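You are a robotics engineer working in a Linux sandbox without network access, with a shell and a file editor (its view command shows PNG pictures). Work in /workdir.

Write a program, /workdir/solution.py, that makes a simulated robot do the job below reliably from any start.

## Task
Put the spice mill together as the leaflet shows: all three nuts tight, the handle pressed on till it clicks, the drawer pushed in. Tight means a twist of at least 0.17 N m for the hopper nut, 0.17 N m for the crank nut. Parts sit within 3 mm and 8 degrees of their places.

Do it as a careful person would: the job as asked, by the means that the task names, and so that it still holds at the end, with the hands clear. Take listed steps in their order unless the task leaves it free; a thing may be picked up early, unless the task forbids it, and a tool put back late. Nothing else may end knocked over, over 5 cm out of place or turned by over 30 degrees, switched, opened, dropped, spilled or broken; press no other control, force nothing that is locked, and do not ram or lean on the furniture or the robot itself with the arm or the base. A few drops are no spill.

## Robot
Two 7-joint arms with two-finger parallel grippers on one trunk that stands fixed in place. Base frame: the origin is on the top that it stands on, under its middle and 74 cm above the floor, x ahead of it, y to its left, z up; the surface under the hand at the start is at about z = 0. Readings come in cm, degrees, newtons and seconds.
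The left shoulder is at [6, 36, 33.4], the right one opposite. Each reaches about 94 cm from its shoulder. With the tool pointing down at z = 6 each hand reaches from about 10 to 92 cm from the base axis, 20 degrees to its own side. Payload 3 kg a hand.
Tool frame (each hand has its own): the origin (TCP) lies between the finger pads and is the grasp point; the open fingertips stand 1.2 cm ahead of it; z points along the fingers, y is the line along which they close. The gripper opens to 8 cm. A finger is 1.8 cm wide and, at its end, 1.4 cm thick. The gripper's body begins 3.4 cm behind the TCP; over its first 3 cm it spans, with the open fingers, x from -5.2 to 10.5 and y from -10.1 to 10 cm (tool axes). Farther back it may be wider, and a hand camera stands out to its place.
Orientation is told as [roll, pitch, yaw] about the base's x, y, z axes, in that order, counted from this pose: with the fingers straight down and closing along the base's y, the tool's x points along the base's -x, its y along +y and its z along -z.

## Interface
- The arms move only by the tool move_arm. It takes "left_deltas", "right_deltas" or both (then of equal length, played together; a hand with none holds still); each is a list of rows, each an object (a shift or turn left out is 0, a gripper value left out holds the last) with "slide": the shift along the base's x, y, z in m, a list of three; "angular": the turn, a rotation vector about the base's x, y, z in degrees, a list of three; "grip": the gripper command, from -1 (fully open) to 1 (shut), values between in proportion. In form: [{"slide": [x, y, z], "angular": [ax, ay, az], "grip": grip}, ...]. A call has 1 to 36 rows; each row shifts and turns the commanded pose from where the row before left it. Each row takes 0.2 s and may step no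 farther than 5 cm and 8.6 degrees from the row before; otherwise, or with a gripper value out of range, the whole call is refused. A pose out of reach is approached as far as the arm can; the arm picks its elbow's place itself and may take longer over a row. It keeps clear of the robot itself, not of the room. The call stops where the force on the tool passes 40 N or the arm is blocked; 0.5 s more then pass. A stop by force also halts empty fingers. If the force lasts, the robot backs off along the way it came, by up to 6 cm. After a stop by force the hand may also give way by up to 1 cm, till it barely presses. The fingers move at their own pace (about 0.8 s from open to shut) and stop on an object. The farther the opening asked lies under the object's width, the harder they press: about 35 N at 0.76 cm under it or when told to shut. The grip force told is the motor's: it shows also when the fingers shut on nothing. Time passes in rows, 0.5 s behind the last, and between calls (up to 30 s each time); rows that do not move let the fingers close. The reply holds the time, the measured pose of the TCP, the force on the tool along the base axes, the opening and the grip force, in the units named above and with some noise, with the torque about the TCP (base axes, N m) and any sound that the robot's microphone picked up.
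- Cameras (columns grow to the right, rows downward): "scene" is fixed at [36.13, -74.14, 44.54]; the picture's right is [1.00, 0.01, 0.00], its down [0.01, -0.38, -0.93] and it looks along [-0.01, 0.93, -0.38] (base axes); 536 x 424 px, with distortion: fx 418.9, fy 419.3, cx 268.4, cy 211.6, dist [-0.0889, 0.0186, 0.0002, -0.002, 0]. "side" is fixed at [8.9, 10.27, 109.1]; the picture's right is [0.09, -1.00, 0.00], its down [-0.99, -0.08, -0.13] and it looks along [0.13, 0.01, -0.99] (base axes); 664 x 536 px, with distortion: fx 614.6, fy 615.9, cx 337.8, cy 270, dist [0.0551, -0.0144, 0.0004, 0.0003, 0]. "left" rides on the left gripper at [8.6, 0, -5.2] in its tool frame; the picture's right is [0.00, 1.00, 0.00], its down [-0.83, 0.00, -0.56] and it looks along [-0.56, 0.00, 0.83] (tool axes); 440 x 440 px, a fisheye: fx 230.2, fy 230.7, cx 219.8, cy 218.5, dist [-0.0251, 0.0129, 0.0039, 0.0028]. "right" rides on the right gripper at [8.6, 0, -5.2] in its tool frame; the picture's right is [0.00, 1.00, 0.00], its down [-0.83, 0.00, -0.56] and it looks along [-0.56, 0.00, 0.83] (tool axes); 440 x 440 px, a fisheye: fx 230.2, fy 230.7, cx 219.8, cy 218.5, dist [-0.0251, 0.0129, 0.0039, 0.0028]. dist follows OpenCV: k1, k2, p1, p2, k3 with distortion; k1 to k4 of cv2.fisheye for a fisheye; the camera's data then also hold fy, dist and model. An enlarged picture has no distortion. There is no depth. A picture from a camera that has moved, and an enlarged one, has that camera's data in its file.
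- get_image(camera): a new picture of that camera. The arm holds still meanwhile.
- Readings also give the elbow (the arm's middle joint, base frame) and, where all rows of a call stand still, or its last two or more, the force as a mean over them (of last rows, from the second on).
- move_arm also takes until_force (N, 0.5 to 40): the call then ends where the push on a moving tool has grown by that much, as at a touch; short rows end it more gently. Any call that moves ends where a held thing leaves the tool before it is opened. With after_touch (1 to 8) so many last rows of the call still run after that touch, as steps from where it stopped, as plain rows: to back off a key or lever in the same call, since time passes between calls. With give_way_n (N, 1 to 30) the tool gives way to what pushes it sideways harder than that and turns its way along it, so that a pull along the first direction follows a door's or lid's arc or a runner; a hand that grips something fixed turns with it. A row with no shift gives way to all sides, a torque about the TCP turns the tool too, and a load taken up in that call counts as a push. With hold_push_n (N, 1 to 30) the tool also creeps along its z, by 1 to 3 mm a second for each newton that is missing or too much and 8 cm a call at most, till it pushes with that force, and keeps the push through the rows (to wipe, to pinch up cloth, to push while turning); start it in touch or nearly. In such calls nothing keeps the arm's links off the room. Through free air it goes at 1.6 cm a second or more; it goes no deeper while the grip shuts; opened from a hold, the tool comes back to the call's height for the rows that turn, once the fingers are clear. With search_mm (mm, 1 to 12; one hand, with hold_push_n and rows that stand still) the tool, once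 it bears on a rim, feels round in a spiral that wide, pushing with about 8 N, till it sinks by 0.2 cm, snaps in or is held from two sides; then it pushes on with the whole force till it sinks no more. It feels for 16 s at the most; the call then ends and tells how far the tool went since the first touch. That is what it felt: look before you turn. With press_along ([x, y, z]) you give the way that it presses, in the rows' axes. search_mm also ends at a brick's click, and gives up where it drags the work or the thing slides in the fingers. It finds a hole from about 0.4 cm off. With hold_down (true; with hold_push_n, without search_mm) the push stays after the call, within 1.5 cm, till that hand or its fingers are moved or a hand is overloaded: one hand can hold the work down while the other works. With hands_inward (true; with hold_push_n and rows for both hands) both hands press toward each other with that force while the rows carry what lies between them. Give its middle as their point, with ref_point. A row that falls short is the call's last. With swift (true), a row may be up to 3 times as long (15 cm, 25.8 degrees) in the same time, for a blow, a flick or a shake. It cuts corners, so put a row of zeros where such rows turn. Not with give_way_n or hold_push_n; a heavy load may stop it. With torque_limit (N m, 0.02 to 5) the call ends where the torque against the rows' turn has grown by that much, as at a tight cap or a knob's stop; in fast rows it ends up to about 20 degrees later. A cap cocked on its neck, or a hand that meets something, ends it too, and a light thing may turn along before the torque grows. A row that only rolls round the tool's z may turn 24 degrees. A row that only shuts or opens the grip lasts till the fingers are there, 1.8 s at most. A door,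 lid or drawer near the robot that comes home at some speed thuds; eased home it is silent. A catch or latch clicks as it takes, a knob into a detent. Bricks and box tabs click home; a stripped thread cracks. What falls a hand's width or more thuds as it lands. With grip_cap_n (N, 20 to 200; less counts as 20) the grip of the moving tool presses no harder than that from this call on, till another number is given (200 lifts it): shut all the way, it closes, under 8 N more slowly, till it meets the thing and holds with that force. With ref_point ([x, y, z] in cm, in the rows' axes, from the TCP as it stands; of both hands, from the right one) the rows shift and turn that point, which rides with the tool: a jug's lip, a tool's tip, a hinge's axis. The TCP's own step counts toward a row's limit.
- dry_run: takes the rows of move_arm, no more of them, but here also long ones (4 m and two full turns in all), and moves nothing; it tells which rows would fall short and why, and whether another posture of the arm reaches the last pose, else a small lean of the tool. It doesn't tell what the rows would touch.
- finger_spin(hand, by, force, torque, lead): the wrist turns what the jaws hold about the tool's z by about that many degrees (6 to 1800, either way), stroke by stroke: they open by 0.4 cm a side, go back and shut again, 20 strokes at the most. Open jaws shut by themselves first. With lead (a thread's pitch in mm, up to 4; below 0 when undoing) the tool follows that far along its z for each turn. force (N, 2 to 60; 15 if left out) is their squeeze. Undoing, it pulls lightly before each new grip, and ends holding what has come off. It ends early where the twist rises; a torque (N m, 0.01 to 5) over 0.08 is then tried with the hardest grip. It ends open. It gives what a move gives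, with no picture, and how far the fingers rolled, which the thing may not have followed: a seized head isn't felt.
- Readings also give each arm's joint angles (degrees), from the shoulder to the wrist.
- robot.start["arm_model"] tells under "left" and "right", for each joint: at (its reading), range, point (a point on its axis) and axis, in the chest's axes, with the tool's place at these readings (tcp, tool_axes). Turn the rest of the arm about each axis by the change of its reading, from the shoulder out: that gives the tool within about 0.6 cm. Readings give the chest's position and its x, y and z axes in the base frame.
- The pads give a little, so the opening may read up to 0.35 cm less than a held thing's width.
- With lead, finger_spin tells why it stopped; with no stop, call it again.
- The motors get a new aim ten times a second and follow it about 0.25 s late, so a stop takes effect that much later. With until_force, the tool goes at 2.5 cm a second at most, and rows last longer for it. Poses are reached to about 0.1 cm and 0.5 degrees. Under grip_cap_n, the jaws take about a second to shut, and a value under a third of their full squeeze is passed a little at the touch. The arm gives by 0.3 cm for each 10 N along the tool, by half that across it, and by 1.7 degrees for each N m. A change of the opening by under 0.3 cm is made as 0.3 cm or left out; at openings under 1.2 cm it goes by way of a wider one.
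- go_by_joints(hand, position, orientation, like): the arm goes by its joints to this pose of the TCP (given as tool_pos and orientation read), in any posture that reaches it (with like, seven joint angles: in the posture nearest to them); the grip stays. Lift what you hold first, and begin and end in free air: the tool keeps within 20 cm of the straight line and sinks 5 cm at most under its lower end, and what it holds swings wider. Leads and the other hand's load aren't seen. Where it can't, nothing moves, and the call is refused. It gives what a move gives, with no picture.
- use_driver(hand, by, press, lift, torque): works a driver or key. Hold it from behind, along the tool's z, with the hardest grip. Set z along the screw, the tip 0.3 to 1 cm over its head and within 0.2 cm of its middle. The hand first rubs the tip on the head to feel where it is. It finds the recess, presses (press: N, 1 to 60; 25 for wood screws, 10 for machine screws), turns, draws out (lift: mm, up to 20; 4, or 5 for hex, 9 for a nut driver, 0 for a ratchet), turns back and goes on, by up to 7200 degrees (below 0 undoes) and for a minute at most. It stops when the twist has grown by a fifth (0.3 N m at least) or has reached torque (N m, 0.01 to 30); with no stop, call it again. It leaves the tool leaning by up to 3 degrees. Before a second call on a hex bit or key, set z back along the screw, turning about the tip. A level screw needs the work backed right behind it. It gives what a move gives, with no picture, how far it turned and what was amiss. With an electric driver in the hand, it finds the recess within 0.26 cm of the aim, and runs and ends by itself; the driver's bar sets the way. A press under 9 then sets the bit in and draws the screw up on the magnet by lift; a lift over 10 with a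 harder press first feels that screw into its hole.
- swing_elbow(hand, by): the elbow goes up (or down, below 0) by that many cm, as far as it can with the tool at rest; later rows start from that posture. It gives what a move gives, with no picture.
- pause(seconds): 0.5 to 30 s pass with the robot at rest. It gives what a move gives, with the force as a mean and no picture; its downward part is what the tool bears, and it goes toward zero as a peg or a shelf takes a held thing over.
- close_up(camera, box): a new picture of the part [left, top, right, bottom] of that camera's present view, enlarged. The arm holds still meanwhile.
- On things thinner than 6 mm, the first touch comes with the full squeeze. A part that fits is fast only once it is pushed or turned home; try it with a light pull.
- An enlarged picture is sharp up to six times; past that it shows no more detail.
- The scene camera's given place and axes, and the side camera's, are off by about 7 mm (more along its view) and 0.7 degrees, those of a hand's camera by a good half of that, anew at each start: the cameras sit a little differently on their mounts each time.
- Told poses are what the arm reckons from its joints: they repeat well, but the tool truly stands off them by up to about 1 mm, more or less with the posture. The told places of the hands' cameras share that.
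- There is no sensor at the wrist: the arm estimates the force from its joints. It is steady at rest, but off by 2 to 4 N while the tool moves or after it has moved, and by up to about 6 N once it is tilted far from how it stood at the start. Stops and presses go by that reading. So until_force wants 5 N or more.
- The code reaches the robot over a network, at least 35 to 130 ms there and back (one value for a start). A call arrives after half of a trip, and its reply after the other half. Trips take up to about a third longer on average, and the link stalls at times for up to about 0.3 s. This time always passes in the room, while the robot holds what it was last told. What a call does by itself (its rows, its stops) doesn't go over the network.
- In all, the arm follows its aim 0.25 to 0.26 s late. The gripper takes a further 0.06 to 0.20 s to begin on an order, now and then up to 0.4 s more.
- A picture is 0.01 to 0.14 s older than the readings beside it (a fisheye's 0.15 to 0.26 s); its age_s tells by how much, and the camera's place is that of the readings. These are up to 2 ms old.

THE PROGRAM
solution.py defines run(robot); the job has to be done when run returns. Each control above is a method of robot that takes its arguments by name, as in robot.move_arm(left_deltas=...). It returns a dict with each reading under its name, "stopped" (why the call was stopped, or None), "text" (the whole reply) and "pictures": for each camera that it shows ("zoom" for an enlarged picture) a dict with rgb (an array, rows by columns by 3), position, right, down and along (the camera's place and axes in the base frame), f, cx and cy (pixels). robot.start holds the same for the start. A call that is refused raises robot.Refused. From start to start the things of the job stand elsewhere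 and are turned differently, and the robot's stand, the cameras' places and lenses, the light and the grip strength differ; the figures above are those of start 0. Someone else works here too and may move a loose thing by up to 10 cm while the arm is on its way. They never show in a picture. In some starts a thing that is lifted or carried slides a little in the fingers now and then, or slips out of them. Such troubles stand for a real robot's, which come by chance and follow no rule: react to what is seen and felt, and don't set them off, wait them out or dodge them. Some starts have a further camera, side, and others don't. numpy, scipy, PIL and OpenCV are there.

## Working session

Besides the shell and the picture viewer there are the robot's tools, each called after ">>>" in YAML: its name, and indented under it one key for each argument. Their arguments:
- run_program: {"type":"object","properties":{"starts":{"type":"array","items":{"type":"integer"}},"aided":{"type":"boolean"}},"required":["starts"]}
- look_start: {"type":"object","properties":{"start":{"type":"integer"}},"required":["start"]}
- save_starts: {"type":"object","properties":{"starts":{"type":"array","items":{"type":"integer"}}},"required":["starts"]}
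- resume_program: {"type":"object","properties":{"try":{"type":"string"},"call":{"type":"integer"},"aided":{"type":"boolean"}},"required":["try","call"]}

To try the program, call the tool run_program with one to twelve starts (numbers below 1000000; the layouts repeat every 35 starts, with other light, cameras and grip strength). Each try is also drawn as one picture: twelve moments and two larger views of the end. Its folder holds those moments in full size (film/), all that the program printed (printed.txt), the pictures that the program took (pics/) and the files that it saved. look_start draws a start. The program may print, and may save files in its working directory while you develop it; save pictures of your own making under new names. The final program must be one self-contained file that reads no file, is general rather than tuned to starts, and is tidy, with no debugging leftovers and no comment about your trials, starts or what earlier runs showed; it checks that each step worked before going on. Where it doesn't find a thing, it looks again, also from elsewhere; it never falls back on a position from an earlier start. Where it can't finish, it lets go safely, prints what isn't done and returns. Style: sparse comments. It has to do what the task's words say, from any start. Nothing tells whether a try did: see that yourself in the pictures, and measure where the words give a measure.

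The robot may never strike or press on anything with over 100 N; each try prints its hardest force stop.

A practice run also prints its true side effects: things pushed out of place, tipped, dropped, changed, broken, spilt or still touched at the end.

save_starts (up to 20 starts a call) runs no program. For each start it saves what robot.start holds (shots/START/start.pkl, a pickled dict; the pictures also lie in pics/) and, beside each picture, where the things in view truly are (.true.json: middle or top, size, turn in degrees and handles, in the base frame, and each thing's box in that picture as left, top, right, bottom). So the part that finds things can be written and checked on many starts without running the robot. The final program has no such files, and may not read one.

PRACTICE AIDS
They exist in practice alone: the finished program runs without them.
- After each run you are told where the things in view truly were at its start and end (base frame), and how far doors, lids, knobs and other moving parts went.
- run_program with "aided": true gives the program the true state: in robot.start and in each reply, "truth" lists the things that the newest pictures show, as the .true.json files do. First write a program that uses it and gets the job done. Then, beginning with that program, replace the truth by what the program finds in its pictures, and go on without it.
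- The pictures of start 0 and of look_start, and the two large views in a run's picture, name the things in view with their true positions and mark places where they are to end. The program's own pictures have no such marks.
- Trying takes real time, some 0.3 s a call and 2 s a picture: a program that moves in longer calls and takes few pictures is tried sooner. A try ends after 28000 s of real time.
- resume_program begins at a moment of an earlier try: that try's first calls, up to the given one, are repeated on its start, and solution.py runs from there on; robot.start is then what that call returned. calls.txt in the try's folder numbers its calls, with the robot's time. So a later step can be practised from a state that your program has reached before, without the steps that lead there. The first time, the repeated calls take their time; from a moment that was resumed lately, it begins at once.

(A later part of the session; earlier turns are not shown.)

```bash
cd /workdir; cat src/j_find.py; cat src/b_arm.py
```

```text
# ---------------------------------------------------------------- finding things

WORKTOP, SURE = slab(39, 76, -1, 1, x=33), 0.5
LOOKOUTS = [(42, 18), (42, 46), (30, 2), (52, 34), (26, 56)]


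def grown(mask, by):
    return cv2.dilate(mask.astype(np.uint8), np.ones((2 * by + 1,) * 2, np.uint8)) > 0


def likeness(colour, tint):
    """Which of these colours suit the tint; glare may pale it."""
    cast, hue, full = colour[..., :2], unit(np.array(tint[:2])), norm(np.array(tint[:2]))
    depth = np.clip(cast @ hue, min(0.5 * full, 0.2), 1.6 * full)
    off = norm(cast - depth[..., None] * hue)
    return (off < (0.06 + 0.15 * depth if full else 0.13)) & (colour[..., 2] < tint.bright)


class Outlook:
    """A hand's wide picture of the table, with the pixels that no known thing covers and their colours."""

    def __init__(self, hand, view, known):
        self.hand, self.view, self.eye = hand, view, view.pose[:3, 3]
        self.free = self.uncovered(known)
        light = np.log(blurred(view.rgb, 0.7) + 8)
        shade, cast = light.mean(2), -np.diff(light, axis=2)
        self.detail = np.abs(shade - blurred(shade, 2))
        grey = self.free & (norm(cast) < 0.3) & (blurred(self.detail, 2) < 0.025)
        values = np.dstack([cast, shade])
        usual = np.median(values[grey], 0) if grey.any() else np.zeros(3)
        bare = (grey & (norm(cast - usual[:2]) < 0.17))[..., None]
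        self.colour = values - (blurred(values * bare, 12) + 0.02 * usual) / (blurred(bare, 12)[..., None] + 0.02)

    def ground(self, uv, z=0.0):
        rays = self.view.rays(uv)
        return self.eye + rays * (z - self.eye[2]) / np.minimum(rays[..., 2:], -0.1)

    def uncovered(self, known):
        hand, cell = self.hand, self.hand.cell
        uv = np.stack(np.meshgrid(*(np.arange(2, n, 5.0) for n in self.view.size)), -1)
        ground = self.ground(uv)
        free = self.view.inside(uv) & (norm(ground - self.eye) < 1.9 * self.eye[2]) & (block_distance(WORKTOP, ground) < 0)
        points = ground[free]
        rays = np.linspace(points, self.eye, 40)
        hidden = np.min([block_distance(blk, rays) for blk in cell.stand], (0, 1)) < 0.3
        for blk in (blk for part in known for blk in part.blocks):
            hidden |= block_distance(blk, rays[:int((blk[0][2, 3] + blk[1][2]) * 40 / self.eye[2]) + 9]).min(0) < 0.1
        centres, radii = hand.other.arm.spheres(hand.other.q, hand.other.riders())
        hidden |= (norm(np.cross(unit(points - self.eye)[:, None], centres[0] - self.eye)) < radii).any(1)
        for mesh, T in hand.screens:
            hidden |= mesh.hides(apply(inv(T), self.eye), apply(inv(T), points))
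        free[free] = ~hidden
        return ~grown(~free.repeat(5, 0).repeat(5, 1), 2)

    def shape(self, mesh, pose):
        mask = np.zeros(self.free.shape, np.uint8)
        for corners in self.view.project(apply(pose, mesh.triangles)).round().astype(np.int32):
            cv2.fillConvexPoly(mask, corners, 1)
        return mask > 0

    def spots(self, kind):
        """Places on the table with a blob of this kind's colour and about its size."""
        like = likeness(self.colour, kind.tint) & self.free
        like = like * np.minimum(self.detail / 0.04, 1) ** 2 if kind.tint is STEEL else like
        sigma = 0.4 * kind.radius * self.view.focal[0] / self.eye[2]
        xx, xy, yy = (cv2.Sobel(blurred(like, sigma), cv2.CV_32F, 2 - k, k) * sigma ** 2 / 4 for k in range(3))
        strength = -(xx + yy) / 2 - 0.8 * np.hypot((xx - yy) / 2, xy)
        peak = (strength > 0.012) & (strength == cv2.dilate(strength, np.ones((int(3 * sigma) | 1,) * 2, np.uint8)))
        uv = np.argwhere(peak & self.free)[np.argsort(-strength[peak & self.free])[:10], ::-1]
        return self.ground(uv, min(kind.middle[2], 0.55 * kind.radius))

    def suits(self, kind, pose):
        """Whether a part at this pose is mostly in view, has its kind's colour and stands on the grey table."""
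        shape = self.shape(kind.mesh, pose)
        around = grown(shape, 10) & ~grown(shape, 3) & self.free
        if not around.any() or self.view.inside(self.view.project(apply(pose, kind.mesh.points))).mean() < 0.85:
            DBG['shares'] = 0, 0, 0  #D
            return False
        like, grey = likeness(self.colour[shape], kind.tint), likeness(self.colour[around], STEEL)
        DBG['shares'] = self.free[shape].mean(), like.mean(), grey.mean()  #D
        return self.free[shape].mean() > 0.55 and like.mean() > kind.tint.share and grey.mean() > 0.75


def match(view, part, spot, reach, screens):
    """The pose near this spot in which the part best suits the picture, as (score, pose)."""
    kind, rests = part.kind, part.rests
    step, found, results = max(reach / 9, 0.15), [], [(0.0, None)]
    for rest in rests:
        period = 360 if abs(rest[2, 2]) < 0.9 else kind.period or 1
        yaws = np.linspace(0, period, int(np.radians(period) * kind.radius / step / 2.5) + 1, endpoint=False)
        for sector in np.array_split(yaws, max(period // 90, 1)):
            poses = [at(*spot[:2], 0, yaw) @ rest for yaw in sector]
            found += [(score, T, rest) for score, T in search(view, part.mesh, poses, grid(reach, step), step, screens)]
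    for _, T, rest in sorted(found, key=best)[-4:]:
        score, T = refine([view], part.mesh, T, (0.4, 0.4, 0, 0, 0, 8), 1.5 * step, screens, pivot=kind.middle)
        results.append((score - 0.06 * (rest is not rests[0]), T))
    return max(results, key=best)


def locate(outlook, part):
    """Tries the likeliest places for the part in enlarged pictures; returns its pose, or None."""
    hand, kind = outlook.hand, part.kind
    spots = [*outlook.spots(kind), *([] if part.pose is None else [part.middle])]
    guesses = [match(outlook.view, part, spot, 0.5 * kind.radius + 0.6, hand.screens) for spot in spots]
    guesses = [guess for guess in guesses if guess[0] > 0.35 and outlook.suits(kind, guess[1])]
    for _, pose in sorted(guesses, key=best, reverse=True)[:3]:
        view = hand.zoom(apply(pose, part.mesh.points), 1.5)
        score, pose = match(view, part, apply(pose, kind.middle), 1.3, hand.screens)
        dbg_found(outlook, part, view, _, score, pose)  #D
        if score > SURE - 0.1 * (kind is CASE) and outlook.suits(kind, pose):
            return pose


def locate_leaflet(outlook, part):
    view, screens = outlook.view, outlook.hand.screens
    poses = [at(x, y, 0, yaw) for x in (44, 52, 60) for y in range(-48, 49, 8) for yaw in range(-105, -74, 3)]
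    poses = [T for T in poses if view.inside(view.project(apply(T, part.kind.mesh.points))).mean() > 0.7]
    found = search(view, part.kind.mesh, poses, grid(5.8, 0.5), 0.5, screens, 4) if poses else []
    fits = [refine([view], part.kind.mesh, T, (1, 1, 0.3, 0.5, 0.5, 3), 1.0, screens) for _, T in found]
    score, pose = max(fits, key=best, default=(0, None))
    dbg_found(outlook, part, view, score, score, pose)  #D
    return at(*pose[:2, 3], 0, yaw_of(pose)) if score > SURE + 0.08 else None


def locate_spindle(outlook, part):
    """The spindle stands in its holder, or else it lies on the table."""
    hand, holder = outlook.hand, outlook.hand.cell.parts['holder']
    if holder.pose is not None and norm((holder.middle - outlook.eye)[:2]) < 0.8 * outlook.eye[2]:
        standing = Part(SPINDLE, holder.pose @ IN_HOLDER)
        if outlook.view.inside(outlook.view.project(standing.points)).all():
            view, screens = hand.zoom(standing.points), hand.screens + [(HOLDER.mesh, holder.pose)]
            score, pose = refine([view], SPINDLE.mesh, standing.pose, (0.2, 0.2, 0, 0, 0, 10), 0.3, screens)
            dbg_found(outlook, part, view, score, score, pose)  #D
            if score > 0.4:
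                return pose
    return locate(outlook, part) if part.tumbled else None


def scan(hand, wanted):
    """Looks for the wanted parts from where the hand stands, and takes those it finds off the list.

    A part that was taken for a piece of a bigger one goes back on the list.
    """
    cell, view = hand.cell, hand.picture()
    dbg('wide', view, tool=hand.pose, w=hand.width, hand=hand.name, qs=[g.q for g in cell.hands])  #D
    for part in [part for part in cell.parts.values() if part in wanted]:
        known = [other for other in cell.known if (other if other.seat is None else cell.case) not in wanted]
        lesser = [other for other in known
                  if cell.unseen and other.kind.radius < part.kind.radius and other.kind is not HOLDER]
        outlook = Outlook(hand, view, [other for other in known if other not in lesser])
        pose = {LEAFLET: locate_leaflet, SPINDLE: locate_spindle}.get(part.kind, locate)(outlook, part)
        if pose is not None:
            axis, twin = TWINS.get(part.kind, (0, np.eye(4)))
            cell.place(part, pose if part.pose is None or pose[:3, axis] @ part.pose[:3, axis] > 0 else pose @ twin)
            wanted.remove(part)
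            wanted += [other for other in lesser if gap(part.blocks, other.middle[None]) < 0.8]


def find(cell, wanted, lookouts):
    """Goes from one lookout (point, distance, slant) to the next till the wanted parts are found."""
    wanted = list(wanted)
    for point, distance, slant in lookouts:
        if wanted:
            with contextlib.suppress(Failed):
                scan(look_at(cell, point, distance, slant, (0, 30, -30, 60, -60)), wanted)
    if wanted:
        raise Failed('not found: ' + ', '.join(part.kind.name for part in wanted))


def all_lookouts(near):
    points = [np.array((x, side * y, 0)) for side in ((1, -1) if near[1] > 0 else (-1, 1)) for x, y in LOOKOUTS]
    return [(point, 44, 20) for point in points] + [(point + (-5, 7, 0), 36, 28) for point in points[::-1]]


def face_front(cell):
    """Tells the case's front from its back by the dark opening for the drawer."""
    case = cell.case
    x, z = np.meshgrid(np.arange(-8, 8.1, 0.25), np.arange(1.8, 4, 0.25))
    face = np.stack([x, 0 * x + FRONT, z], -1)
    for pose in sorted((case.pose, case.pose @ at(yaw=180)), key=lambda T: -T[0, 1]):
        with contextlib.suppress(Failed):
            hand = look_at(cell, apply(pose, (0, FRONT, 3)), 36, 32, yaw_of(pose) + np.array([90, 70, 110, 50, 130]))
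            sight(hand, case)
            view = hand.zoom(apply(pose, face).reshape(-1, 3))
            red = np.log(sample(view.rgb[..., 0].astype(np.float32), view.project(apply(pose, face))) + 8)
            contrast = np.median(red[np.abs(x) < 3.5]) - np.median(red[np.abs(x) > 5])
            log('front', round(contrast, 2))  #D
            dbg('front', view)  #D
            return cell.place(case, case.pose @ at(yaw=180 * ((contrast < -0.4) != (pose[:3, 0] @ case.pose[:3, 0] > 0))))
    raise Failed("the case's front is not seen")


def survey(cell):
    """Finds all things, keeping above what is not yet seen."""
    kinds = (LEAFLET, CASE, HOPPER, DRAWER, HOLDER, SPINDLE, NUT, NUT, COLLAR, CAP, RING, HANDLE, CRANK)
    for kind in kinds:
        cell.parts[kind.name + ' 2' * (kind.name in cell.parts)] = Part(kind)
    leaflet, case, *others = cell.parts.values()
    cell.unseen = [slab(100, 100, 0, 12), slab(30, 100, 0, 27, x=76)]
    for hand in cell.hands:
        hand.grip(8)
    find(cell, [leaflet], [((62, y, 8), distance, 52) for distance in (50, 42) for y in (10, -14, 30, -32)])
    cell.unseen.pop()
    find(cell, [case], all_lookouts(Y))
    for hand in cell.hands:
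        calibrate(hand)
    face_front(cell)
    find(cell, others, all_lookouts(-Y))
    cell.unseen.pop()
    dbg_survey(cell)  #D


def find_again(cell):
    """Looks anew for the case and for the part that was last handled, unless a hand or the mill has it."""
    part = cell.suspect or cell.case
    part.tumbled = part.kind is not CASE
    for thing in dict.fromkeys([cell.case, cell.parts['holder'] if part.kind is SPINDLE else part, part]):
        if thing.seat is not None or thing not in cell.known:
            continue
        if thing.pose[2, 3] > 5 and gap(cell.case.blocks, thing.points) < 9:
            with contextlib.suppress(Failed):
                sight(look_at(cell, thing.middle, 22, 30, range(0, 360, 30)), thing)
                continue
        point = thing.middle * (1, 1, 0)
        nearby = [(point + offset, 36, 20) for offset in (6 * X, 12 * Y, -12 * Y, -6 * X)]
        with contextlib.suppress(Failed):
            find(cell, [thing], nearby + all_lookouts(point))

# ---------------------------------------------------------------- arm model

LINKS = np.array([[0, 0, 0], [0, 0, 0], [0, 0, 0], [8.25, 0, 31.6], [-8.25, 0, 38.4], [0, 0, 0], [-8.8, 0, 20.7]])


def bead(a, b, radius, count):
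    return [(*p, radius) for p in np.linspace(a, b, count)]


# Spheres (x, y, z, radius) in the frame of each joint; the last frame is the tool's.
LINK_SPHERES = {
    0: bead((0, -6, 0), (0, 6, 0), 6.8, 3),
    2: bead((0, 0, 9), (0, 0, 22), 6.5, 3),
    3: bead((0, -5.5, 0), (0, 5.5, 0), 6.8, 3) + bead((-8.25, 0, 8), (-8.25, 0, 16), 6.5, 2),
    4: bead((0, 0, -16), (0, 0, -8), 7.0, 2) + bead((0, -6, 0), (0, 6, 0), 5.4, 4),
    6: bead((0, 0, -24.5), (0, 0, -14), 5.0, 3) + bead((0, -6, -12.5), (0, 6, -12.5), 3.6, 2)
    + bead((0, -7.3, -8.2), (0, 7.3, -8.2), 3.4, 6) + bead((0, -8.4, -5.3), (0, 8.4, -5.3), 2.3, 11)
    + [(x, y, -4.3, 0.9) for x in (-0.9, 0.9) for y in (-9.2, -6.5, 6.5, 9.2)]
    + [(-4.2, 0, -5.3, 1.3), (-3.0, 0, -7.8, 2.4), (5.5, 0, -8.2, 1.6), (9.2, -0.5, -6.6, 1.6), (9.2, 0.5, -6.6, 1.6)],
}
OWNER = np.concatenate([[link] * len(spheres) for link, spheres in LINK_SPHERES.items()])
LINK_RADII = np.concatenate([np.array(spheres)[:, 3] for spheres in LINK_SPHERES.values()])


def finger_spheres(width):
    shape = [(-0.4, 0.7, 0.6, 0.7), (0.4, 0.7, 0.6, 0.7), (0, 0.9, -0.6, 1.0), (0, 1.5, -2.2, 1.3)]
    return np.array([(x, side * (width / 2 + y), z, r) for side in (-1, 1) for x, y, z, r in shape])


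class Kinematics:
    def __init__(self, model, chest):
        self.shoulder = chest + model['point'][0]
        limit = np.array([125, 100, 115, 176, 142, 155, 166])[:, None]
        self.range = np.clip(np.array(model['range'], float), -limit, limit)
        self.sign = np.where(np.arange(7) % 2, 1.0, np.sign(model['axis'][0][2]))

    def frames(self, q):
        b = np.asarray(q, float) * self.sign
        p, R, out = self.shoulder + np.zeros(b.shape[:-1] + (3,)), np.eye(3), []
        for i in range(7):
            p = p + R @ LINKS[i]
            R = R @ about(2 - i % 2, b[..., i])
            out.append((p, R))
        return out

    def tool(self, q):
        return frame(*self.frames(q)[-1])

    def slack(self, q):
        return np.minimum(q - self.range[:, 0], self.range[:, 1] - q)

    def postures(self, T, step=3.0):
        """All joint angles that put the tool at T, sampled along the last joint."""
        last = np.arange(*self.range[6], step) * self.sign[6]
        b7 = np.tile(last, 4)
        wrist_side, shoulder_side = np.repeat([[1, 1, -1, -1], [1, -1, 1, -1]], len(last), axis=1)
        R6 = T[:3, :3] @ about(2, -b7)
        wrist = T[:3, 3] - self.shoulder - R6 @ LINKS[6]
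        upper, fore = norm(LINKS[3]), norm(LINKS[4])
        with np.errstate(invalid='ignore'):
            b4 = np.degrees(np.arccos((norm(wrist) ** 2 - upper ** 2 - fore ** 2) / (2 * upper * fore)))
            b4 += angle_between(LINKS[3], LINKS[4])
            v4 = about(1, -b4) @ LINKS[3] + LINKS[4]
            v6 = np.einsum('nji,nj->ni', R6, wrist)
            sin5 = -v6[:, 1] / v4[:, 0]
            cos5 = wrist_side * np.sqrt(1 - sin5 ** 2)
        b5 = np.degrees(np.arctan2(sin5, cos5))
        b6 = np.degrees(np.arctan2(v4[:, 0] * cos5, v4[:, 2]) - np.arctan2(v6[:, 0], v6[:, 2]))
        b6 = wrap(b6 - 70) + 70
        R3 = R6 @ about(1, -b6) @ about(2, -b5) @ about(1, -b4) * shoulder_side[:, None, None]
        b1 = np.degrees(np.arctan2(R3[:, 1, 2], R3[:, 0, 2]))
        b2 = shoulder_side * np.degrees(np.arccos(np.clip(R3[:, 2, 2] * shoulder_side, -1, 1)))
        b3 = np.degrees(np.arctan2(R3[:, 2, 1], -R3[:, 2, 0]))
        q = np.c_[b1, b2, b3, b4, b5, b6, b7] * self.sign
        return q[(self.slack(q) > 2).all(1)]

    def awkwardness(self, q):
        near_limit = np.maximum(0, 1 - self.slack(q) / [20, 20, 20, 10, 20, 15, 20]) ** 2
        stretched = np.maximum(0, 65 - q[..., 3]) / 25
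        twisted = (q[..., 0] / 90) ** 4 + (q[..., 2] / 70) ** 2 + (q[..., 4] / 110) ** 2
        return twisted + 2 * near_limit.sum(-1) + stretched ** 2

    def spheres(self, q, extra):
        """Centres and radii that cover the arm, with extra spheres riding on the tool."""
        frames = self.frames(np.atleast_2d(q))
        centres = []
        for link, spheres in (*LINK_SPHERES.items(), (6, extra)):
            p, R = frames[link]
            centres.append(p[:, None] + np.asarray(spheres)[:, :3] @ R.transpose(0, 2, 1))
        return np.concatenate(centres, 1), np.r_[LINK_RADII, extra[:, 3]]


def block(T, half, rounding=0.0):
    """A box about T with rounded upright edges; a cylinder where the rounding is its half width."""
    return T, np.array(half, float), rounding


def block_distance(blk, points):
    T, half, rounding = blk
    d = np.abs((points - T[:3, 3]) @ T[:3, :3]) - half
    dx, dy = d[..., 0] + rounding, d[..., 1] + rounding
    flat = np.hypot(np.maximum(dx, 0), np.maximum(dy, 0)) + np.minimum(np.maximum(dx, dy), 0) - rounding
    return np.hypot(np.maximum(flat, 0), np.maximum(d[..., 2], 0)) + np.minimum(np.maximum(flat, d[..., 2]), 0)


def gap(blocks, points):
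    return min(block_distance(blk, points).min() for blk in blocks)


def stand_blocks(shoulders):
    blocks = [block(at(z=5), (5.8, 5.8, 5), 5.8), block(at(-2.5, 0, 11.3), (11, 3.2, 2.2)),
              block(at(-12.8, 0, 48, pitch=-19.5), (2.5, 2.5, 40), 2.5)]
    for x, y, _ in shoulders:
        blocks += [block(at(x, y, 14), (6.5, 6.5, 14), 6.5), block(at(x - 4, y, 7.5), (11.9, 9.8, 7.5), 8)]
    return blocks


def margin_blocks(shoulders):
    """Where the robot itself lets no link go, though fingers may."""
    pole = block(at(-12.8, 0, 48, pitch=-19.5), (4.5, 4.5, 40), 4.5)
    return [pole] + [block(at(x - 2, y, 9), (11.9, 9.8, 9), 7) for x, y, _ in shoulders]


class Room:
    """What one arm has to keep clear of, and the search for postures and paths in it."""

    def __init__(self, arm, extra, blocks, other, cell):
        self.arm, self.extra, self.blocks, self.other = arm, extra, blocks, other
        self.stand, self.margins, self.squeeze = cell.stand, cell.margins, cell.squeeze

    def clearance(self, q):
        c, r = self.arm.spheres(q, self.extra)
        owner = np.r_[OWNER, [7] * len(self.extra)]
        clear = np.min([block_distance(blk, c) for blk in self.blocks], 0) + self.squeeze * (owner == 6)
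        clear = np.minimum(clear, c[..., 2] + 9 * (owner == 7)) - r - 1.5 * (owner < 6)
        far, near = owner >= 3, owner <= 2
        for blocks, some in ((self.stand, far), (self.margins, far & (owner < 7))):
            away = np.min([block_distance(blk, c[:, some]) for blk in blocks], 0)
            clear[:, some] = np.minimum(clear[:, some], away - r[some] - 0.3)
        wrist = (owner >= 4) & (np.arange(len(r)) > np.argmax(owner == 4) + 1)
        own = norm(c[:, wrist, None] - c[:, None, near]) - r[wrist, None] - r[near]
        oc, orad = self.other
        square = (c ** 2).sum(-1)[..., None] + (oc ** 2).sum(-1) - 2 * c @ oc.T
        keep_off = np.where(np.arange(len(orad)) < len(LINK_SPHERES[0]), 3.0, 1.0)
        other = np.sqrt(np.maximum(square, 0)) - r[:, None] - orad - keep_off
        return np.minimum(clear.min(1), np.minimum(own.min((1, 2)), other.min((1, 2))))

    def follow(self, poses, start=None, roomy=1.5):
        """Best continuous postures through these tool poses as (cost, postures), or None."""
        steps = [poses[0]]
        for A, B in zip(poses, poses[1:]):
            count = int(max(norm(B[:3, 3] - A[:3, 3]) / 3, norm(turn_between(A, B)) / 15)) + 1
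            steps += [blend(A, B, (i + 1) / count) for i in range(count)]
        chain = self.arm.postures(steps[0], 6.0) if start is None else np.array([start])
        chain = chain[np.argsort(self.arm.awkwardness(chain))[:40], None]
        for T in steps[1:]:
            options = self.arm.postures(T)
            if not len(options) or not len(chain):
                return None
            jump = norm(chain[:, -1, None] - options)
            chain = np.concatenate([chain, options[jump.argmin(1), None]], 1)[jump.min(1) < 32]
        if not len(chain):
            return None
        cost = self.arm.awkwardness(chain).max(1)
        order = np.argsort(cost)
        for pick in (order[:3], order[3::2]):
            if len(pick):
                clear = self.clearance(chain[pick].reshape(-1, 7)).reshape(len(pick), -1).min(1)
                total = np.where(clear > 0, cost[pick] + 2 * np.maximum(0, 1 - clear / roomy) ** 2, np.inf)
                if np.isfinite(total.min()):
                    return total.min(), chain[pick[total.argmin()]]
        return None

    def path(self, start, goal):
        """Joint waypoints from start to goal."""
        for margin in (2.0, 1.0, 0.4) if self.clearance(goal) > -1.3 else ():
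            points = self.path_with(start, goal, margin)
            if points:
                return points
        raise Failed('no free path')

    def path_with(self, start, goal, margin):
        ends = np.minimum(self.clearance(np.array([start, goal])) - 0.15, margin)

        def free(a, b):
            q = np.linspace(a, b, int(np.abs(b - a) @ [1, 1, 0.8, 0.8, 0.4, 0.4, 0.2] / 2) + 2)
            need = np.minimum(ends[0] + margin / 50 * norm(q - start), ends[1] + margin / 50 * norm(q - goal))
            need = np.minimum(need, margin)
            return all((self.clearance(q[s]) >= need[s]).all() for s in (slice(None, None, 7), slice(None)))

        if free(start, goal):
            return [goal]
        raised = [self.raised(q) for q in (start, goal)]
        for a, b in sorted(itertools.product(*raised), key=lambda ab: norm(ab[0] - start) + norm(ab[1] - goal)):
            if free(start, a) and free(b, goal) and free(a, b):
                return self.shortened([start, a, b, goal], free)
        return self.shortened(self.grow(start, goal, raised, free), free)

    def raised(self, q):
        T, out = self.arm.tool(q), [q]
        outward = unit((T[:3, 3] - self.arm.shoulder) * (1, 1, 0))
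        for by in (6 * Z, 14 * Z, 24 * Z, 8 * Z + 10 * outward):
            options = self.arm.postures(shifted(T, by))
            if len(options):
                out.append(options[norm(options - q).argmin()])
        return out

    def grow(self, start, goal, raised, free):
        """Two random trees that grow toward each other."""
        rng = np.random.default_rng(0)
        trees = [[(root, None)] + [(q, 0) for q in more[1:] if free(root, q)]
                 for root, more in zip((start, goal), raised)]

        def extend(tree, aim, steps):
            index = norm(np.array([q for q, _ in tree]) - aim).argmin()
            for _ in range(steps):
                q = tree[index][0]
                new = q + (aim - q) * min(1, 30 / (norm(aim - q) + 1e-9))
                if not free(q, new):
                    break
                tree.append((new, index))
                index = len(tree) - 1
                if norm(new - aim) < 1e-6:
                    break
            return index

        def branch(tree, index):
            return [] if index is None else [tree[index][0]] + branch(tree, tree[index][1])

        for i in range(500):
            aim = start + rng.uniform() * (goal - start) + rng.normal(0, 20 + i / 10, 7)
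            aim = np.clip(aim, self.arm.range[:, 0] + 6, np.minimum(self.arm.range[:, 1] - 6, 168))
            aim[5] = min(aim[5], 130)
            a, b = i % 2, 1 - i % 2
            tips = {a: extend(trees[a], aim, 2)}
            tips[b] = extend(trees[b], trees[a][tips[a]][0], 20)
            if norm(trees[0][tips[0]][0] - trees[1][tips[1]][0]) < 1e-6:
                return branch(trees[0], tips[0])[::-1] + branch(trees[1], tips[1])[1:]
        return []

    @staticmethod
    def shortened(points, free):
        out, i = [], 0
        while i < len(points) - 1:
            i = next(j for j in range(len(points) - 1, i, -1) if j == i + 1 or free(points[i], points[j]))
            out.append(points[i])
        return out
```

```bash
cd /workdir; cat tools/lg.sh; grep -n "STEP\|FAILED\|shift\|fit plan\|heard\|tip\|push" runs/070_start165/log.txt | cut -c1-170 | head -70; cat runs/070_start165/printed.txt | head -30; ls runs/070_start165 | head -100 | tr '\n' ' '
```

```text
#!/bin/bash
# usage: lg.sh run_dir [from-step-regex]  : compact log
grep -v -e '] stroke' -e CHECKPOINT -e 'changed by as much' -e '] aligned' -e 'inspect.* 0\.[6-9]' -e 'sight.* 0\.[6-9][0-9]* \[' $1/log.txt | sed -n "/${2:-.}/,\$p" | sed 's/  */ /g; s/ M\[[^]]*\]//; s/\[ /[/g' | cut -c1-${3:-190}
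20:[105s #72] STEP room round the case
22:[105s #72] shift hopper nut right 0.36 [23.71 -1.67  1.54] ypr[32.4 10.   0. ] [ 46. -40.   0.] ypr[-60.   0.   0.]
30:[154s #95] shift crank nut right 0.81 [27.38 10.27  2.53] ypr[162.4  20.    0. ] [ 42. -26.   0.] ypr[-90.   0.   0.]
34:[191s #110] go_by_joints says ['heard: thud', 'stopped (right hand): the held thing left the tool; the commanded pose is now the measured one']
36:[191s #110] FAILED the crank nut slipped out of the fingers
45:[389s #225] STEP spindle in its bearing
46:[389s #225] fit plan spindle right 0.72 1.0 [ 0.06 -0.1   7.98] ypr[-60.  20.   0.]
60:[425s #255] STEP burr ring in its pocket
61:[425s #255] fit plan burr ring left 1.52 4.2 [ 0.21 -0.12  2.6 ] ypr[-30.  45.   0.]
75:[465s #288] STEP hopper on the case
76:[465s #288] shift hopper left 3.23 [22.22 27.15  4.57] ypr[40.5 60.   0. ] [32. 44.  0.] ypr[150.   0.   0.]
81:[491s #301] FAILED the hopper slipped out of the fingers
84:[508s #314] fit plan hopper right 2.97 7.0 [-0.09 -0.08  4.73] ypr[-140.   20.    0.]
99:[557s #351] STEP first hopper nut tight
100:[557s #351] fit plan hopper nut right 1.87 2.4 [0.  0.  1.4] ypr[-40.   0.   0.]
153:[880s #581] STEP second hopper nut tight
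154:[880s #581] fit plan hopper nut left 2.59 2.4 [ 0.  -0.   1.4] ypr[-60.   0.   0.]
207:[1197s #811] STEP collar on the spindle
208:[1197s #811] fit plan collar left 1.33 2.35 [0.11 0.04 1.64] ypr[20. 20.  0.]
223:[1231s #840] STEP crank on the square
225:[1233s #843] fit plan crank left 1.97 1.78 [1.6 0.  1.4] ypr[0. 0. 0.]
239:[1276s #884] STEP crank nut tight
240:[1276s #884] fit plan crank nut left 0.94 2.4 [-0.   -0.    1.35] ypr[-40.   0.   0.]
242:[1282s #889] FAILED the crank nut is not where it was
244:[1430s #985] fit plan crank nut right 0.73 2.4 [-0.   -0.    1.35] ypr[100.   0.   0.]
246:[1435s #989] FAILED the crank nut is not where it was
248:[1585s #1086] fit plan crank nut right 0.84 2.4 [-0.   -0.    1.35] ypr[-140.    0.    0.]
250:[1592s #1090] FAILED the crank nut is not where it was
252:[1741s #1187] fit plan crank nut left 0.96 2.4 [-0.   -0.    1.35] ypr[0. 0. 0.]
254:[1751s #1193] FAILED the crank nut is not where it was
256:[1898s #1288] fit plan crank nut right 0.86 2.4 [-0.   -0.    1.35] ypr[40.  0.  0.]
258:[1903s #1292] FAILED the crank nut is not where it was
262:[2053s #1392] fit plan crank nut left 1.01 2.4 [-0.   -0.    1.35] ypr[-80.   0.   0.]
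264:[2063s #1398] FAILED the crank nut is not where it was
266:[2217s #1495] fit plan crank nut left 1.01 2.4 [-0.   -0.    1.35] ypr[40.  0.  0.]
268:[2226s #1501] FAILED the crank nut is not where it was
270:[2375s #1597] fit plan crank nut left 1.06 2.4 [-0.   -0.    1.35] ypr[-120.    0.    0.]
272:[2385s #1603] FAILED the crank nut is not where it was
274:[2532s #1700] fit plan crank nut left 1.07 2.4 [-0.   -0.    1.35] ypr[80.  0.  0.]
276:[2542s #1706] FAILED the crank nut is not where it was
278:[2685s #1802] fit plan crank nut right 1.11 2.4 [-0.   -0.    1.35] ypr[100.   0.   0.]
280:[2690s #1806] FAILED the crank nut is not where it was
282:[2839s #1903] fit plan crank nut right 1.12 2.4 [-0.   -0.    1.35] ypr[180.   0.   0.]
284:[2846s #1907] FAILED the crank nut is not where it was
286:[2997s #2004] fit plan crank nut right 1.2 2.4 [-0.   -0.    1.35] ypr[140.   0.   0.]
288:[3003s #2008] FAILED the crank nut is not where it was
trying again: the crank nut slipped out of the fingers
trying again: the hopper slipped out of the fingers
trying again: the crank nut is not where it was
trying again: the crank nut is not where it was
trying again: the crank nut is not where it was
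trying again: the crank nut is not where it was
trying again: the crank nut is not where it was
trying again: the crank nut is not where it was
trying again: the crank nut is not where it was
trying again: the crank nut is not where it was
trying again: the crank nut is not where it was
trying again: the crank nut is not where it was
trying again: the crank nut is not where it was
trying again: the crank nut is not where it was
stopping: too many tries
not done: crank nut tight, crank along the case, handle pressed on, crank still along the case, drawer pushed in, crank left along the case
calls.txt ck_1.pkl ck_2.pkl ck_3.pkl ck_4.pkl ck_5.pkl ck_6.pkl ck_7.pkl ck_8.pkl ck_cal.pkl d001_wide.pkl d001_wide.png d002_far_leaflet.pkl d002_far_leaflet.png d003_wide.pkl d003_wide.png d004_far_case.pkl d004_far_case.png d005_sight_case.pkl d005_sight_case.png d006_front.pkl d006_front.png d007_wide.pkl d007_wide.png d008_far_hopper.pkl d008_far_hopper.png d009_far_drawer.pkl d009_far_drawer.png d010_far_hopper_nut.pkl d010_far_hopper_nut.png d011_far_hopper_nut.pkl d011_far_hopper_nut.png d012_far_collar.pkl d012_far_collar.png d013_far_crank_nut.pkl d013_far_crank_nut.png d014_far_handle.pkl d014_far_handle.png d015_far_crank.pkl d015_far_crank.png d016_wide.pkl d016_wide.png d017_wide.pkl d017_wide.png d018_wide.pkl d018_wide.png d019_wide.pkl d019_wide.png d020_wide.pkl d020_wide.png d021_far_holder.pkl d021_far_holder.png d022_far_spindle.pkl d022_far_spindle.png d023_far_burr_ring.pkl d023_far_burr_ring.png d024_sight_hopper_nut.pkl d024_sight_hopper_nut.png d025_held_hopper_nut.pkl d025_held_hopper_nut.png d026_held_hopper_nut.pkl d026_held_hopper_nut.png d027_sight_crank_nut.pkl d027_sight_crank_nut.png d028_held_crank_nut.pkl d028_held_crank_nut.png d029_wide.pkl d029_wide.png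 d030_far_case.pkl d030_far_case.png d031_wide.pkl d031_wide.png d032_wide.pkl d032_wide.png d033_wide.pkl d033_wide.png d034_wide.pkl d034_wide.png d035_wide.pkl d035_wide.png d036_wide.pkl d036_wide.png d037_wide.pkl d037_wide.png d038_wide.pkl d038_wide.png d039_wide.pkl d039_wide.png d040_wide.pkl d040_wide.png d041_wide.pkl d041_wide.png d042_wide.pkl d042_wide.png d043_wide.pkl d043_wide.png d044_wide.pkl d044_wide.png d045_wide.pkl d045_wide.png 
```

```bash
cd /workdir; cat src/d_parts.py; cat tools/fake.py; cat tools/all.sh
```

```text
# ---------------------------------------------------------------- the parts
# Each part's frame has its origin on its axis, level with its foot. Fronts face -y.

CASE_TOP, BEARING, STUD_X, STUD_TOP, FRONT, SILL = 8.6, 6.42, 7.2, 10.5, -5.49, 1.0
SHEET, IN_HOLDER = at(z=0.25, roll=60), at(z=0.8)


def on_front(half_width, low, high):
    return apply(at(0, FRONT, roll=90), lifted(oblong(half_width, (high - low) / 2, y=(high + low) / 2), 0))


def case_mesh():
    corner = heading((8.65, -FRONT))
    angles = np.sort(np.r_[0:360:10, corner, 180 - corner, 180 + corner, 360 - corner])
    body = polygon(angles, [(0, 8.65), (90, -FRONT), (180, 8.65), (270, -FRONT)])
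    pocket, bore = regular(angles, 6, 2.15), 1.7 * unit(body)
    wood = stack((0.9 * body, SILL), (body, SILL), (body, CASE_TOP), (pocket * 1.043, CASE_TOP),
                 (pocket, CASE_TOP - 0.1), (pocket, 6.9), (bore, 6.9), (bore, 5.5))
    studs = [lathe((0.3, CASE_TOP), (0.3, STUD_TOP - 0.1), (0.22, STUD_TOP), (0, STUD_TOP), x=x, count=16)
             for x in (STUD_X, -STUD_X)]
    return Mesh(prism(oblong(9.49, 6.6, 0.3), 0.2, 0.8), wood, prism(oblong(2.5, 0.81), 5.6, BEARING), *studs,
                marks=[lifted(circle(0.48), BEARING), lifted(pocket, CASE_TOP - 0.1),
                       on_front(4.28, SILL, 4.55), on_front(4.0, 4.95, 6.55)])


def hopper_mesh():
    quarter = np.array([(8.7, 0.84), (8.62, 1.13), (8.42, 1.38), (8.16, 1.53), (2.9, 2.85)])
    half = np.r_[quarter, quarter[::-1] * (-1, 1)]
    holes = [lifted(circle(0.36, x, 16), 0.47) for x in (STUD_X, -STUD_X)]
    bowl = lathe((2.85, 0.47), (2.76, 0.47), (3.6, 4.5), (3.3, 4.5), (2.46, 0.47))
    return Mesh(prism(np.r_[half, -half], 0, 0.47), bowl,
                marks=[lifted(oblong(3.18, 0.9), 4.5), lifted(circle(0.55), 4.5), *holes])


def spindle_mesh():
    return Mesh(lathe((0, 0), (0.25, 0), (0.33, 0.1), (0.33, 0.95), (1.3, 0.95), (1.3, 1.62), (0.665, 3.58),
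                      (0.5, 3.58), (0.5, 8.9), (0, 8.9), count=24),
                prism(oblong(0.354, 0.354), 8.9, 9.68),
                lathe((0.293, 9.68), (0.293, 10.7), (0.21, 10.78), (0, 10.78), count=16))


def ring_mesh():
    flats = regular(np.arange(0, 360, 10), 6, 2.1)
    return Mesh(stack((0.9 * flats, 0), (flats, 0), (flats, 2.4), (circle(1.65), 2.4), (circle(1.28), 1.2),
                      (circle(1.45), 0), (0.9 * flats, 0)))


def crank_mesh():
    hub, tip = oblong(4.63, 0.89, 0.42, 3.59), oblong(4.63, 0.89, 0.7, 3.59)
    return Mesh(prism(np.r_[tip[:6], hub[6:18], tip[18:]], 0, 0.78),
                lathe((0.4, 0.78), (0.4, 2.28), (0.3, 2.38), (0, 2.38), x=STUD_X, count=16),
                marks=[lifted(oblong(0.385, 0.385), 0.78)])


def drawer_mesh():
    walls = [(oblong(4.23 - inset, 4.78 - inset, max(0.32 - inset, 0.02), y=4.7), z)
             for inset, z in ((0, 0), (0, 3.2), (0.06, 3.34), (0.2, 3.4), (0.34, 3.34), (0.4, 3.2), (0.4, 0.35))]
    middle = 0 * walls[0][0] + (0, 4.7)
    knob = lathe((0.45, 0), (0.45, 0.8), (0.87, 1.18), (0.87, 1.98), (0, 1.98), count=24)
    return Mesh(stack((middle, 0), *walls, (middle, 0.35)), prism(oblong(4.78, 0.38, y=-0.51), 0, 3.68),
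                apply(at(0, -0.87, 1.92, roll=90), knob))


def leaflet_mesh():
    panels = [lifted(oblong(4.3, 3.0, x=15.3, y=4.8), 0), lifted(oblong(4.9, 2.3, x=5.1, y=20.7), 0)]
    return Mesh(apply(SHEET, prism(oblong(21, 15.2, y=15.2), -0.1, 0)), marks=apply(SHEET, panels))


def washer(radius, hole, height, bevel):
    return Mesh(lathe((0.9, 0), (radius - bevel, 0), (radius, bevel), (radius, height - bevel),
                      (radius - bevel, height), (hole, height), (hole, 0), (0.9, 0)))


def post(radius, low, high, x=0.0, y=0.0):
    return block(at(x, y, (low + high) / 2), (radius, radius, (high - low) / 2), radius)


def slab(hx, hy, low, high, x=0.0, y=0.0):
    return block(at(x, y, (low + high) / 2), (hx, hy, (high - low) / 2))


def across(width, z, yaws=range(0, 360, 20), x=0.0, y=0.0):
    """Holds (frame, width): the pads meet at the frame's origin, closing along its y."""
    return [(at(x, y, z, yaw), width) for yaw in yaws]


def endwise(width):
    return [(at(z=width / 2, roll=roll), width) for roll in (90, -90)]


class Kind:
    """A part's shape and how it is handled.

    The mesh is to see it by, the blocks to avoid it and the spheres to carry it. A turn by period maps it on
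    itself (0: any turn). It is fitted by one of its holds and may be shifted about by the spare ones too.
    Besides upright it can lie in the rests given as (pitch, roll). The jaws open by play round it, and it counts
    as seen where a share sure of its outline shows.
    """

    def __init__(self, name, tint, mesh, blocks, spheres=(), period=360, holds=(), spare=(), rests=(), play=1.6, sure=0.42):
        self.name, self.tint, self.mesh, self.blocks, self.period = name, tint, mesh, blocks, period
        self.play, self.sure = play, sure
        self.holds, self.spare = list(holds), list(spare)
        self.spheres = np.array(spheres, float).reshape(-1, 4)
        self.middle = (mesh.points.min(0) + mesh.points.max(0)) / 2
        self.radius = norm(mesh.points - self.middle).max()
        self.rests = []
        for pitch, roll in ((0, 0), *rests):
            T = at(pitch=pitch, roll=roll)
            foot = apply(T, mesh.points)[:, 2].min() if pitch or roll else 0
            self.rests.append(shifted(T, -np.r_[apply(T, self.middle)[:2], foot]))

    def spread(self, width):
        return min(width + self.play, 8)


# A colour against the table's: log ratios of red to green and of green to blue, the greatest brightness, and the
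# share of a part that shows it at the least.
Tint = collections.namedtuple('Tint', 'red yellow bright share')
WALNUT, BEECH, RED = Tint(0.29, 0.2, 0, 0.25), Tint(0.16, 0.26, 0.4, 0.55), Tint(0.7, 0.03, 0.3, 0.15)
BRASS, GREEN = Tint(0.2, 0.66, 2, 0.2), Tint(-0.42, 0.3, 0, 0.5)
STEEL, IRON, BLACK = Tint(0, 0, 2, 0.8), Tint(0, 0, -0.3, 0.35), Tint(0, 0, -0.6, 0.5)

CASE = Kind('case', WALNUT, case_mesh(),
            [slab(9.5, 6.6, 0, SILL), slab(8.7, 5.5, 0, CASE_TOP), post(0.3, 8, STUD_TOP, STUD_X),
             post(0.3, 8, STUD_TOP, -STUD_X)], sure=0.3)
HOLDER = Kind('holder', BEECH, Mesh(prism(oblong(3, 3), 0, 1.8)), [slab(3, 3, 0, 1.8)], period=90)
SPINDLE = Kind('spindle', STEEL, spindle_mesh(), [post(1.3, 1, 3), post(0.5, 0, 9), post(0.35, 9, 10.8)],
               [(0, 0, 1.5, 1.5)] + bead((0, 0, 4), (0, 0, 10), 0.7, 4), 90,
               across(1.0, 7.65, range(0, 360, 30)), rests=[(96.3, 0)], sure=0.33)
RING = Kind('burr ring', IRON, ring_mesh(), [post(2.4, 0, 2.4)], [(*p, 1.2, 1.2) for p in circle(1.3, count=6)], 60,
            across(4.2, 2.35, range(30, 360, 60)), across(4.8, 1.2, range(0, 360, 60)) + endwise(2.4),
            [(90, 0), (180, 0)])
HOPPER = Kind('hopper', RED, hopper_mesh(), [slab(8.7, 1.9, 0, 0.5), slab(5.5, 2.8, 0, 0.5), post(3.6, 0, 4.5)],
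              [(0, 0, 3.3, 3.3)] + [(x, y, 1, 1) for x in (-7.8, -5.5, 5.5, 7.8) for y in (-1, 1)], 180,
              across(1.8, 4.3, (0, 180)) + across(7.0, 4.4), rests=[(0, 99.5), (180, 0)], play=0.9)
NUT = Kind('hopper nut', BRASS, washer(1.25, 0.32, 1.3, 0.07), [post(1.25, 0, 1.3)], [(0, 0, 1.2, 1.2)], 0,
           across(2.4, 1.0), across(2.4, 1.5) + endwise(1.3), [(90, 0), (180, 0)])
COLLAR = Kind('collar', GREEN, washer(1.2, 0.535, 1.1, 0.06), [post(1.2, 0, 1.1)], [(0, 0, 1.2, 1.2)], 0,
              across(2.35, 1.0), endwise(1.1), [(90, 0), (180, 0)])
CRANK = Kind('crank', STEEL, crank_mesh(), [slab(4.65, 0.9, 0, 0.8, 3.6), post(0.4, 0, 2.4, STUD_X)],
             bead((-0.2, 0, 0.9), (7.4, 0, 0.9), 0.9, 6), 360, across(1.78, 1.0, (0, 180), x=1.6),
             [(at(x, 0, 0.5, yaw), 1.78) for x in (0.2, 4, 6) for yaw in (0, 180)]
             + [(at(4, 0, 0.39, roll=roll), 0.78) for roll in (90, -90)],
             [(0, 90), (0, -90), (-11.4, 180)], sure=0.35)
CAP = Kind('crank nut', BLACK, Mesh(lathe((0, 1.4), (0.32, 1.4), (0.32, 0), (1.23, 0), (1.23, 1.24), (1.11, 1.68),
                                   (0.65, 1.9), (0, 2.0)), marks=[lifted(circle(1.11), 1.68)]),
           [post(1.25, 0, 2)], [(0, 0, 1.25, 1.25)], 0, across(2.4, 1.0), across(2.35, 2.2) + endwise(2.0),
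           [(90, 0), (180, 0)])
HANDLE = Kind('handle', BEECH, Mesh(lathe((0, 1.7), (0.41, 1.7), (0.41, 0), (0.95, 0), (1.19, 0.8), (1.295, 1.9),
                                   (1.28, 2.97), (0.76, 3.47), (0, 3.49))),
              [post(1.3, 0, 3.5)], [(0, 0, 1.2, 1.15), (0, 0, 2.3, 1.25)], 0,
              across(2.6, 2.3), endwise(3.5), [(94, 0), (83, 0), (180, 0)])
DRAWER = Kind('drawer', BEECH, drawer_mesh(),
              [slab(4.2, 4.8, 0, 3.4, y=4.7), slab(4.8, 0.45, 0, 3.8, y=-0.45), slab(0.9, 1, 1, 2.8, y=-1.9)],
              [(x, y, 1.8, 1.8) for x in (-3, 0, 3) for y in (0.5, 3, 5.5, 8)], 360,
              across(1.74, 1.35, (90, 270), y=-2.15) + across(0.4, 2.3, (90, 270), 4.03, 2.3)
              + across(0.4, 2.3, (90, 270), -4.03, 2.3), across(0.4, 2.3, (0, 180), 0, 9.28), [(90, 0), (-90, 0), (180, 0)],
              sure=0.33)
MILL = Kind('mill', WALNUT, CASE.mesh.joined(HOPPER.mesh, at(z=CASE_TOP)),
            CASE.blocks + [post(3.6, 8, 13.1), post(1.3, 8, 17.2), slab(8.5, 1.3, 8, 10.5),
                           slab(4.2, 0.9, 14.3, 15.2, 4), post(1.35, 15, 18.6, STUD_X)])
LEAFLET = Kind('leaflet', WALNUT, leaflet_mesh(),
               [block(SHEET @ at(0, 15.2, -1), (21.5, 15.8, 1.4)), slab(15, 5, 0, 12, y=15)])

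# Parts that look all but the same with one of their axes reversed. The washers' bores are countersunk from below.
TWINS = {CASE: (0, at(yaw=180)), NUT: (2, at(z=1.3, roll=180)), COLLAR: (2, at(z=1.1, roll=180))}
BORES = {NUT: 0.32, COLLAR: 0.535}


class Part:
    """A thing on the table; once it is fitted, seat is its pose on the case."""

    def __init__(self, kind, pose=None):
        self.kind, self.mesh, self.pose, self.seat = kind, kind.mesh, pose, None
        self.tried, self.to_turn, self.pushes, self.tumbled = [], 0, 0, False

    def grudge(self, hand, grasp):
        """An extra cost for grasps like those already tried."""
        return sum(0.4 for h, g in self.tried if h is hand and norm(turn_between(g, grasp)) < 25)

    @property
    def rests(self):
        """The ways it may lie on the table, the likeliest first."""
        usual = self.kind.rests[self.kind in (SPINDLE, HANDLE)]
        others = [rest for rest in self.kind.rests if rest is not usual]
        return [usual] + (others if self.tumbled and self.kind is not SPINDLE else [])

    @property
    def middle(self):
        return apply(self.pose, self.kind.middle)

    @property
    def points(self):
        return apply(self.pose, self.kind.mesh.points)

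    @property
    def blocks(self):
        return [(self.pose @ T, half, rounding) for T, half, rounding in self.kind.blocks]


def gripper_mesh(width):
    pieces = (1.0, 0.72, 0.66, -0.7, 1.25), (1.15, 0.8, 1.5, -1.8, -0.6), (1.2, 1.0, 1.9, -4, -1.7)
    fingers = [prism(oblong(hx, hy, y=side * (width / 2 + y)), low, high)
               for side in (-1, 1) for hx, hy, y, low, high in pieces]
    return Mesh(*fingers, prism(oblong(2.1, 10.2), -9, -3.3))

"""kinematic dry run of the whole job with perfect perception"""
from lib import *
import lib,time,traceback
G=lib.__dict__
class Fake(Stub):
    def move_arm(s,**k):
        h=next(h for h in s.c.hands if h.name+'_deltas' in k); T=h.pose; q=h.q; st=s.c.state
        for r in k[h.name+'_deltas']:
            if 'grip' in r:
                w=(1-r['grip'])*4; st[h.name+'_width']=max(w,s.hold) if w<.01 else w
            if 'slide' in r or 'angular' in r:
                T=frame(T[:3,3]+100*np.array(r.get('slide',(0,0,0))),turn(r.get('angular',(0,0,0)))@T[:3,:3])
                o=h.arm.postures(T)
                if not len(o): s.notes.append('noIK'); continue
                q=o[norm(o-q).argmin()]
        setq(h,q); st['stopped']='touch' if k.get('until_force')==11 else None; st['text']='heard: snap' if 'hold_push_n' in k else ''; return st
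    def go_by_joints(s,hand,like,**k):
        h=next(h for h in s.c.hands if h.name==hand); s.deg+=np.abs(h.q-like).max(); setq(h,np.array(like)); s.c.state['stopped']=None; s.c.state['text']=''; return s.c.state
def dry(s,verbose=False,steps=None):
    r=Fake(s); r.hold=0; r.deg=0; r.notes=[]; c=Cell(r); r.c=c; c.state=dict(c.state); c.parts=true_parts(TRUTH[str(s%35)])
    for h in c.hands: setq(h,h.home)
    DBG['save']=False; out=[]
    def lg(*a):
        if verbose and a[0] in('fit plan','shift','stop','push','closed','STEP'): print('  ',*a)
        if a[0]=='shift': out.append('shift:'+a[1])
        if a[0]=='squeeze': out.append('squeeze')
        if a[0]=='push': out.append('push:'+a[1])
        if a[0]=='aside': out.append('aside:'+a[1])
        if a[0]=='room': out.append(f'room{a[1:]}'.replace('.0','').replace(' ',''))
        if a[0]=='fit plan' and a[3]>4: out.append(f'{a[1]}~{a[3]}')
    take0=G.setdefault('take0',G['take'])
    def take(p,m):
        r.hold=m.width
        try: take0(p,m)
        finally: r.hold=0
    def mc(h):
        k=c.parts['crank']; k.seat=at(z=CRANK_FOOT,yaw=0 if DBG.get('tight') else yaw_of(k.seat)); c.place(c.case,c.case.pose); return 0
    def rd(h,*a): DBG['tight']=c.parts['crank nut'].seat is not None; return True
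    DBG['tight']=False
    G.update(log=lg,find_again=lambda c:0,take=take,sight=lambda *a:1,inspect=lambda h:1,offset_along=lambda *a:0,watch=lambda c:0,measure_square=lambda h:0,measure_crank=mc,run_down=rd,brief=lambda *a:'',dbg_call=lambda *a:0)
    t0=time.time()
    try:
        if 'prepare' in G: G['prepare'](c)
        for title,name,step in STEPS[:steps]:
            t=time.time(); lg('STEP',title); step(c,c.parts[name])
            if time.time()-t>25: out.append(f'slow:{name}:{time.time()-t:.0f}')
        clear_away(c); res='ok'
    except Failed as e:
        res=f'FAIL {title}: {e}'
        if verbose: traceback.print_exc(limit=-4)
    print(s,res,out,set(r.notes) or '',f'{time.time()-t0:.0f}s {r.deg:.0f}deg',flush=True)
    return c
if __name__=='__main__':
    v='-v' in sys.argv
    for s in [int(a) for a in sys.argv[1:] if a.isdigit()]: dry(s,v,1 if '-1' in sys.argv else None)
#!/bin/bash
# usage: all.sh flags starts...
f=$1; shift; a=(); b=(); i=0; for s in "$@"; do if (( i++ % 2 )); then b+=($s); else a+=($s); fi; done
cd /workdir/tools; export OMP_NUM_THREADS=1
python3 fake.py $f "${a[@]}" > /tmp/f0.txt 2>&1 & python3 fake.py $f "${b[@]}" > /tmp/f1.txt 2>&1; wait; sort -n /tmp/f0.txt /tmp/f1.txt | tr -d "'" | cut -c1-330
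```

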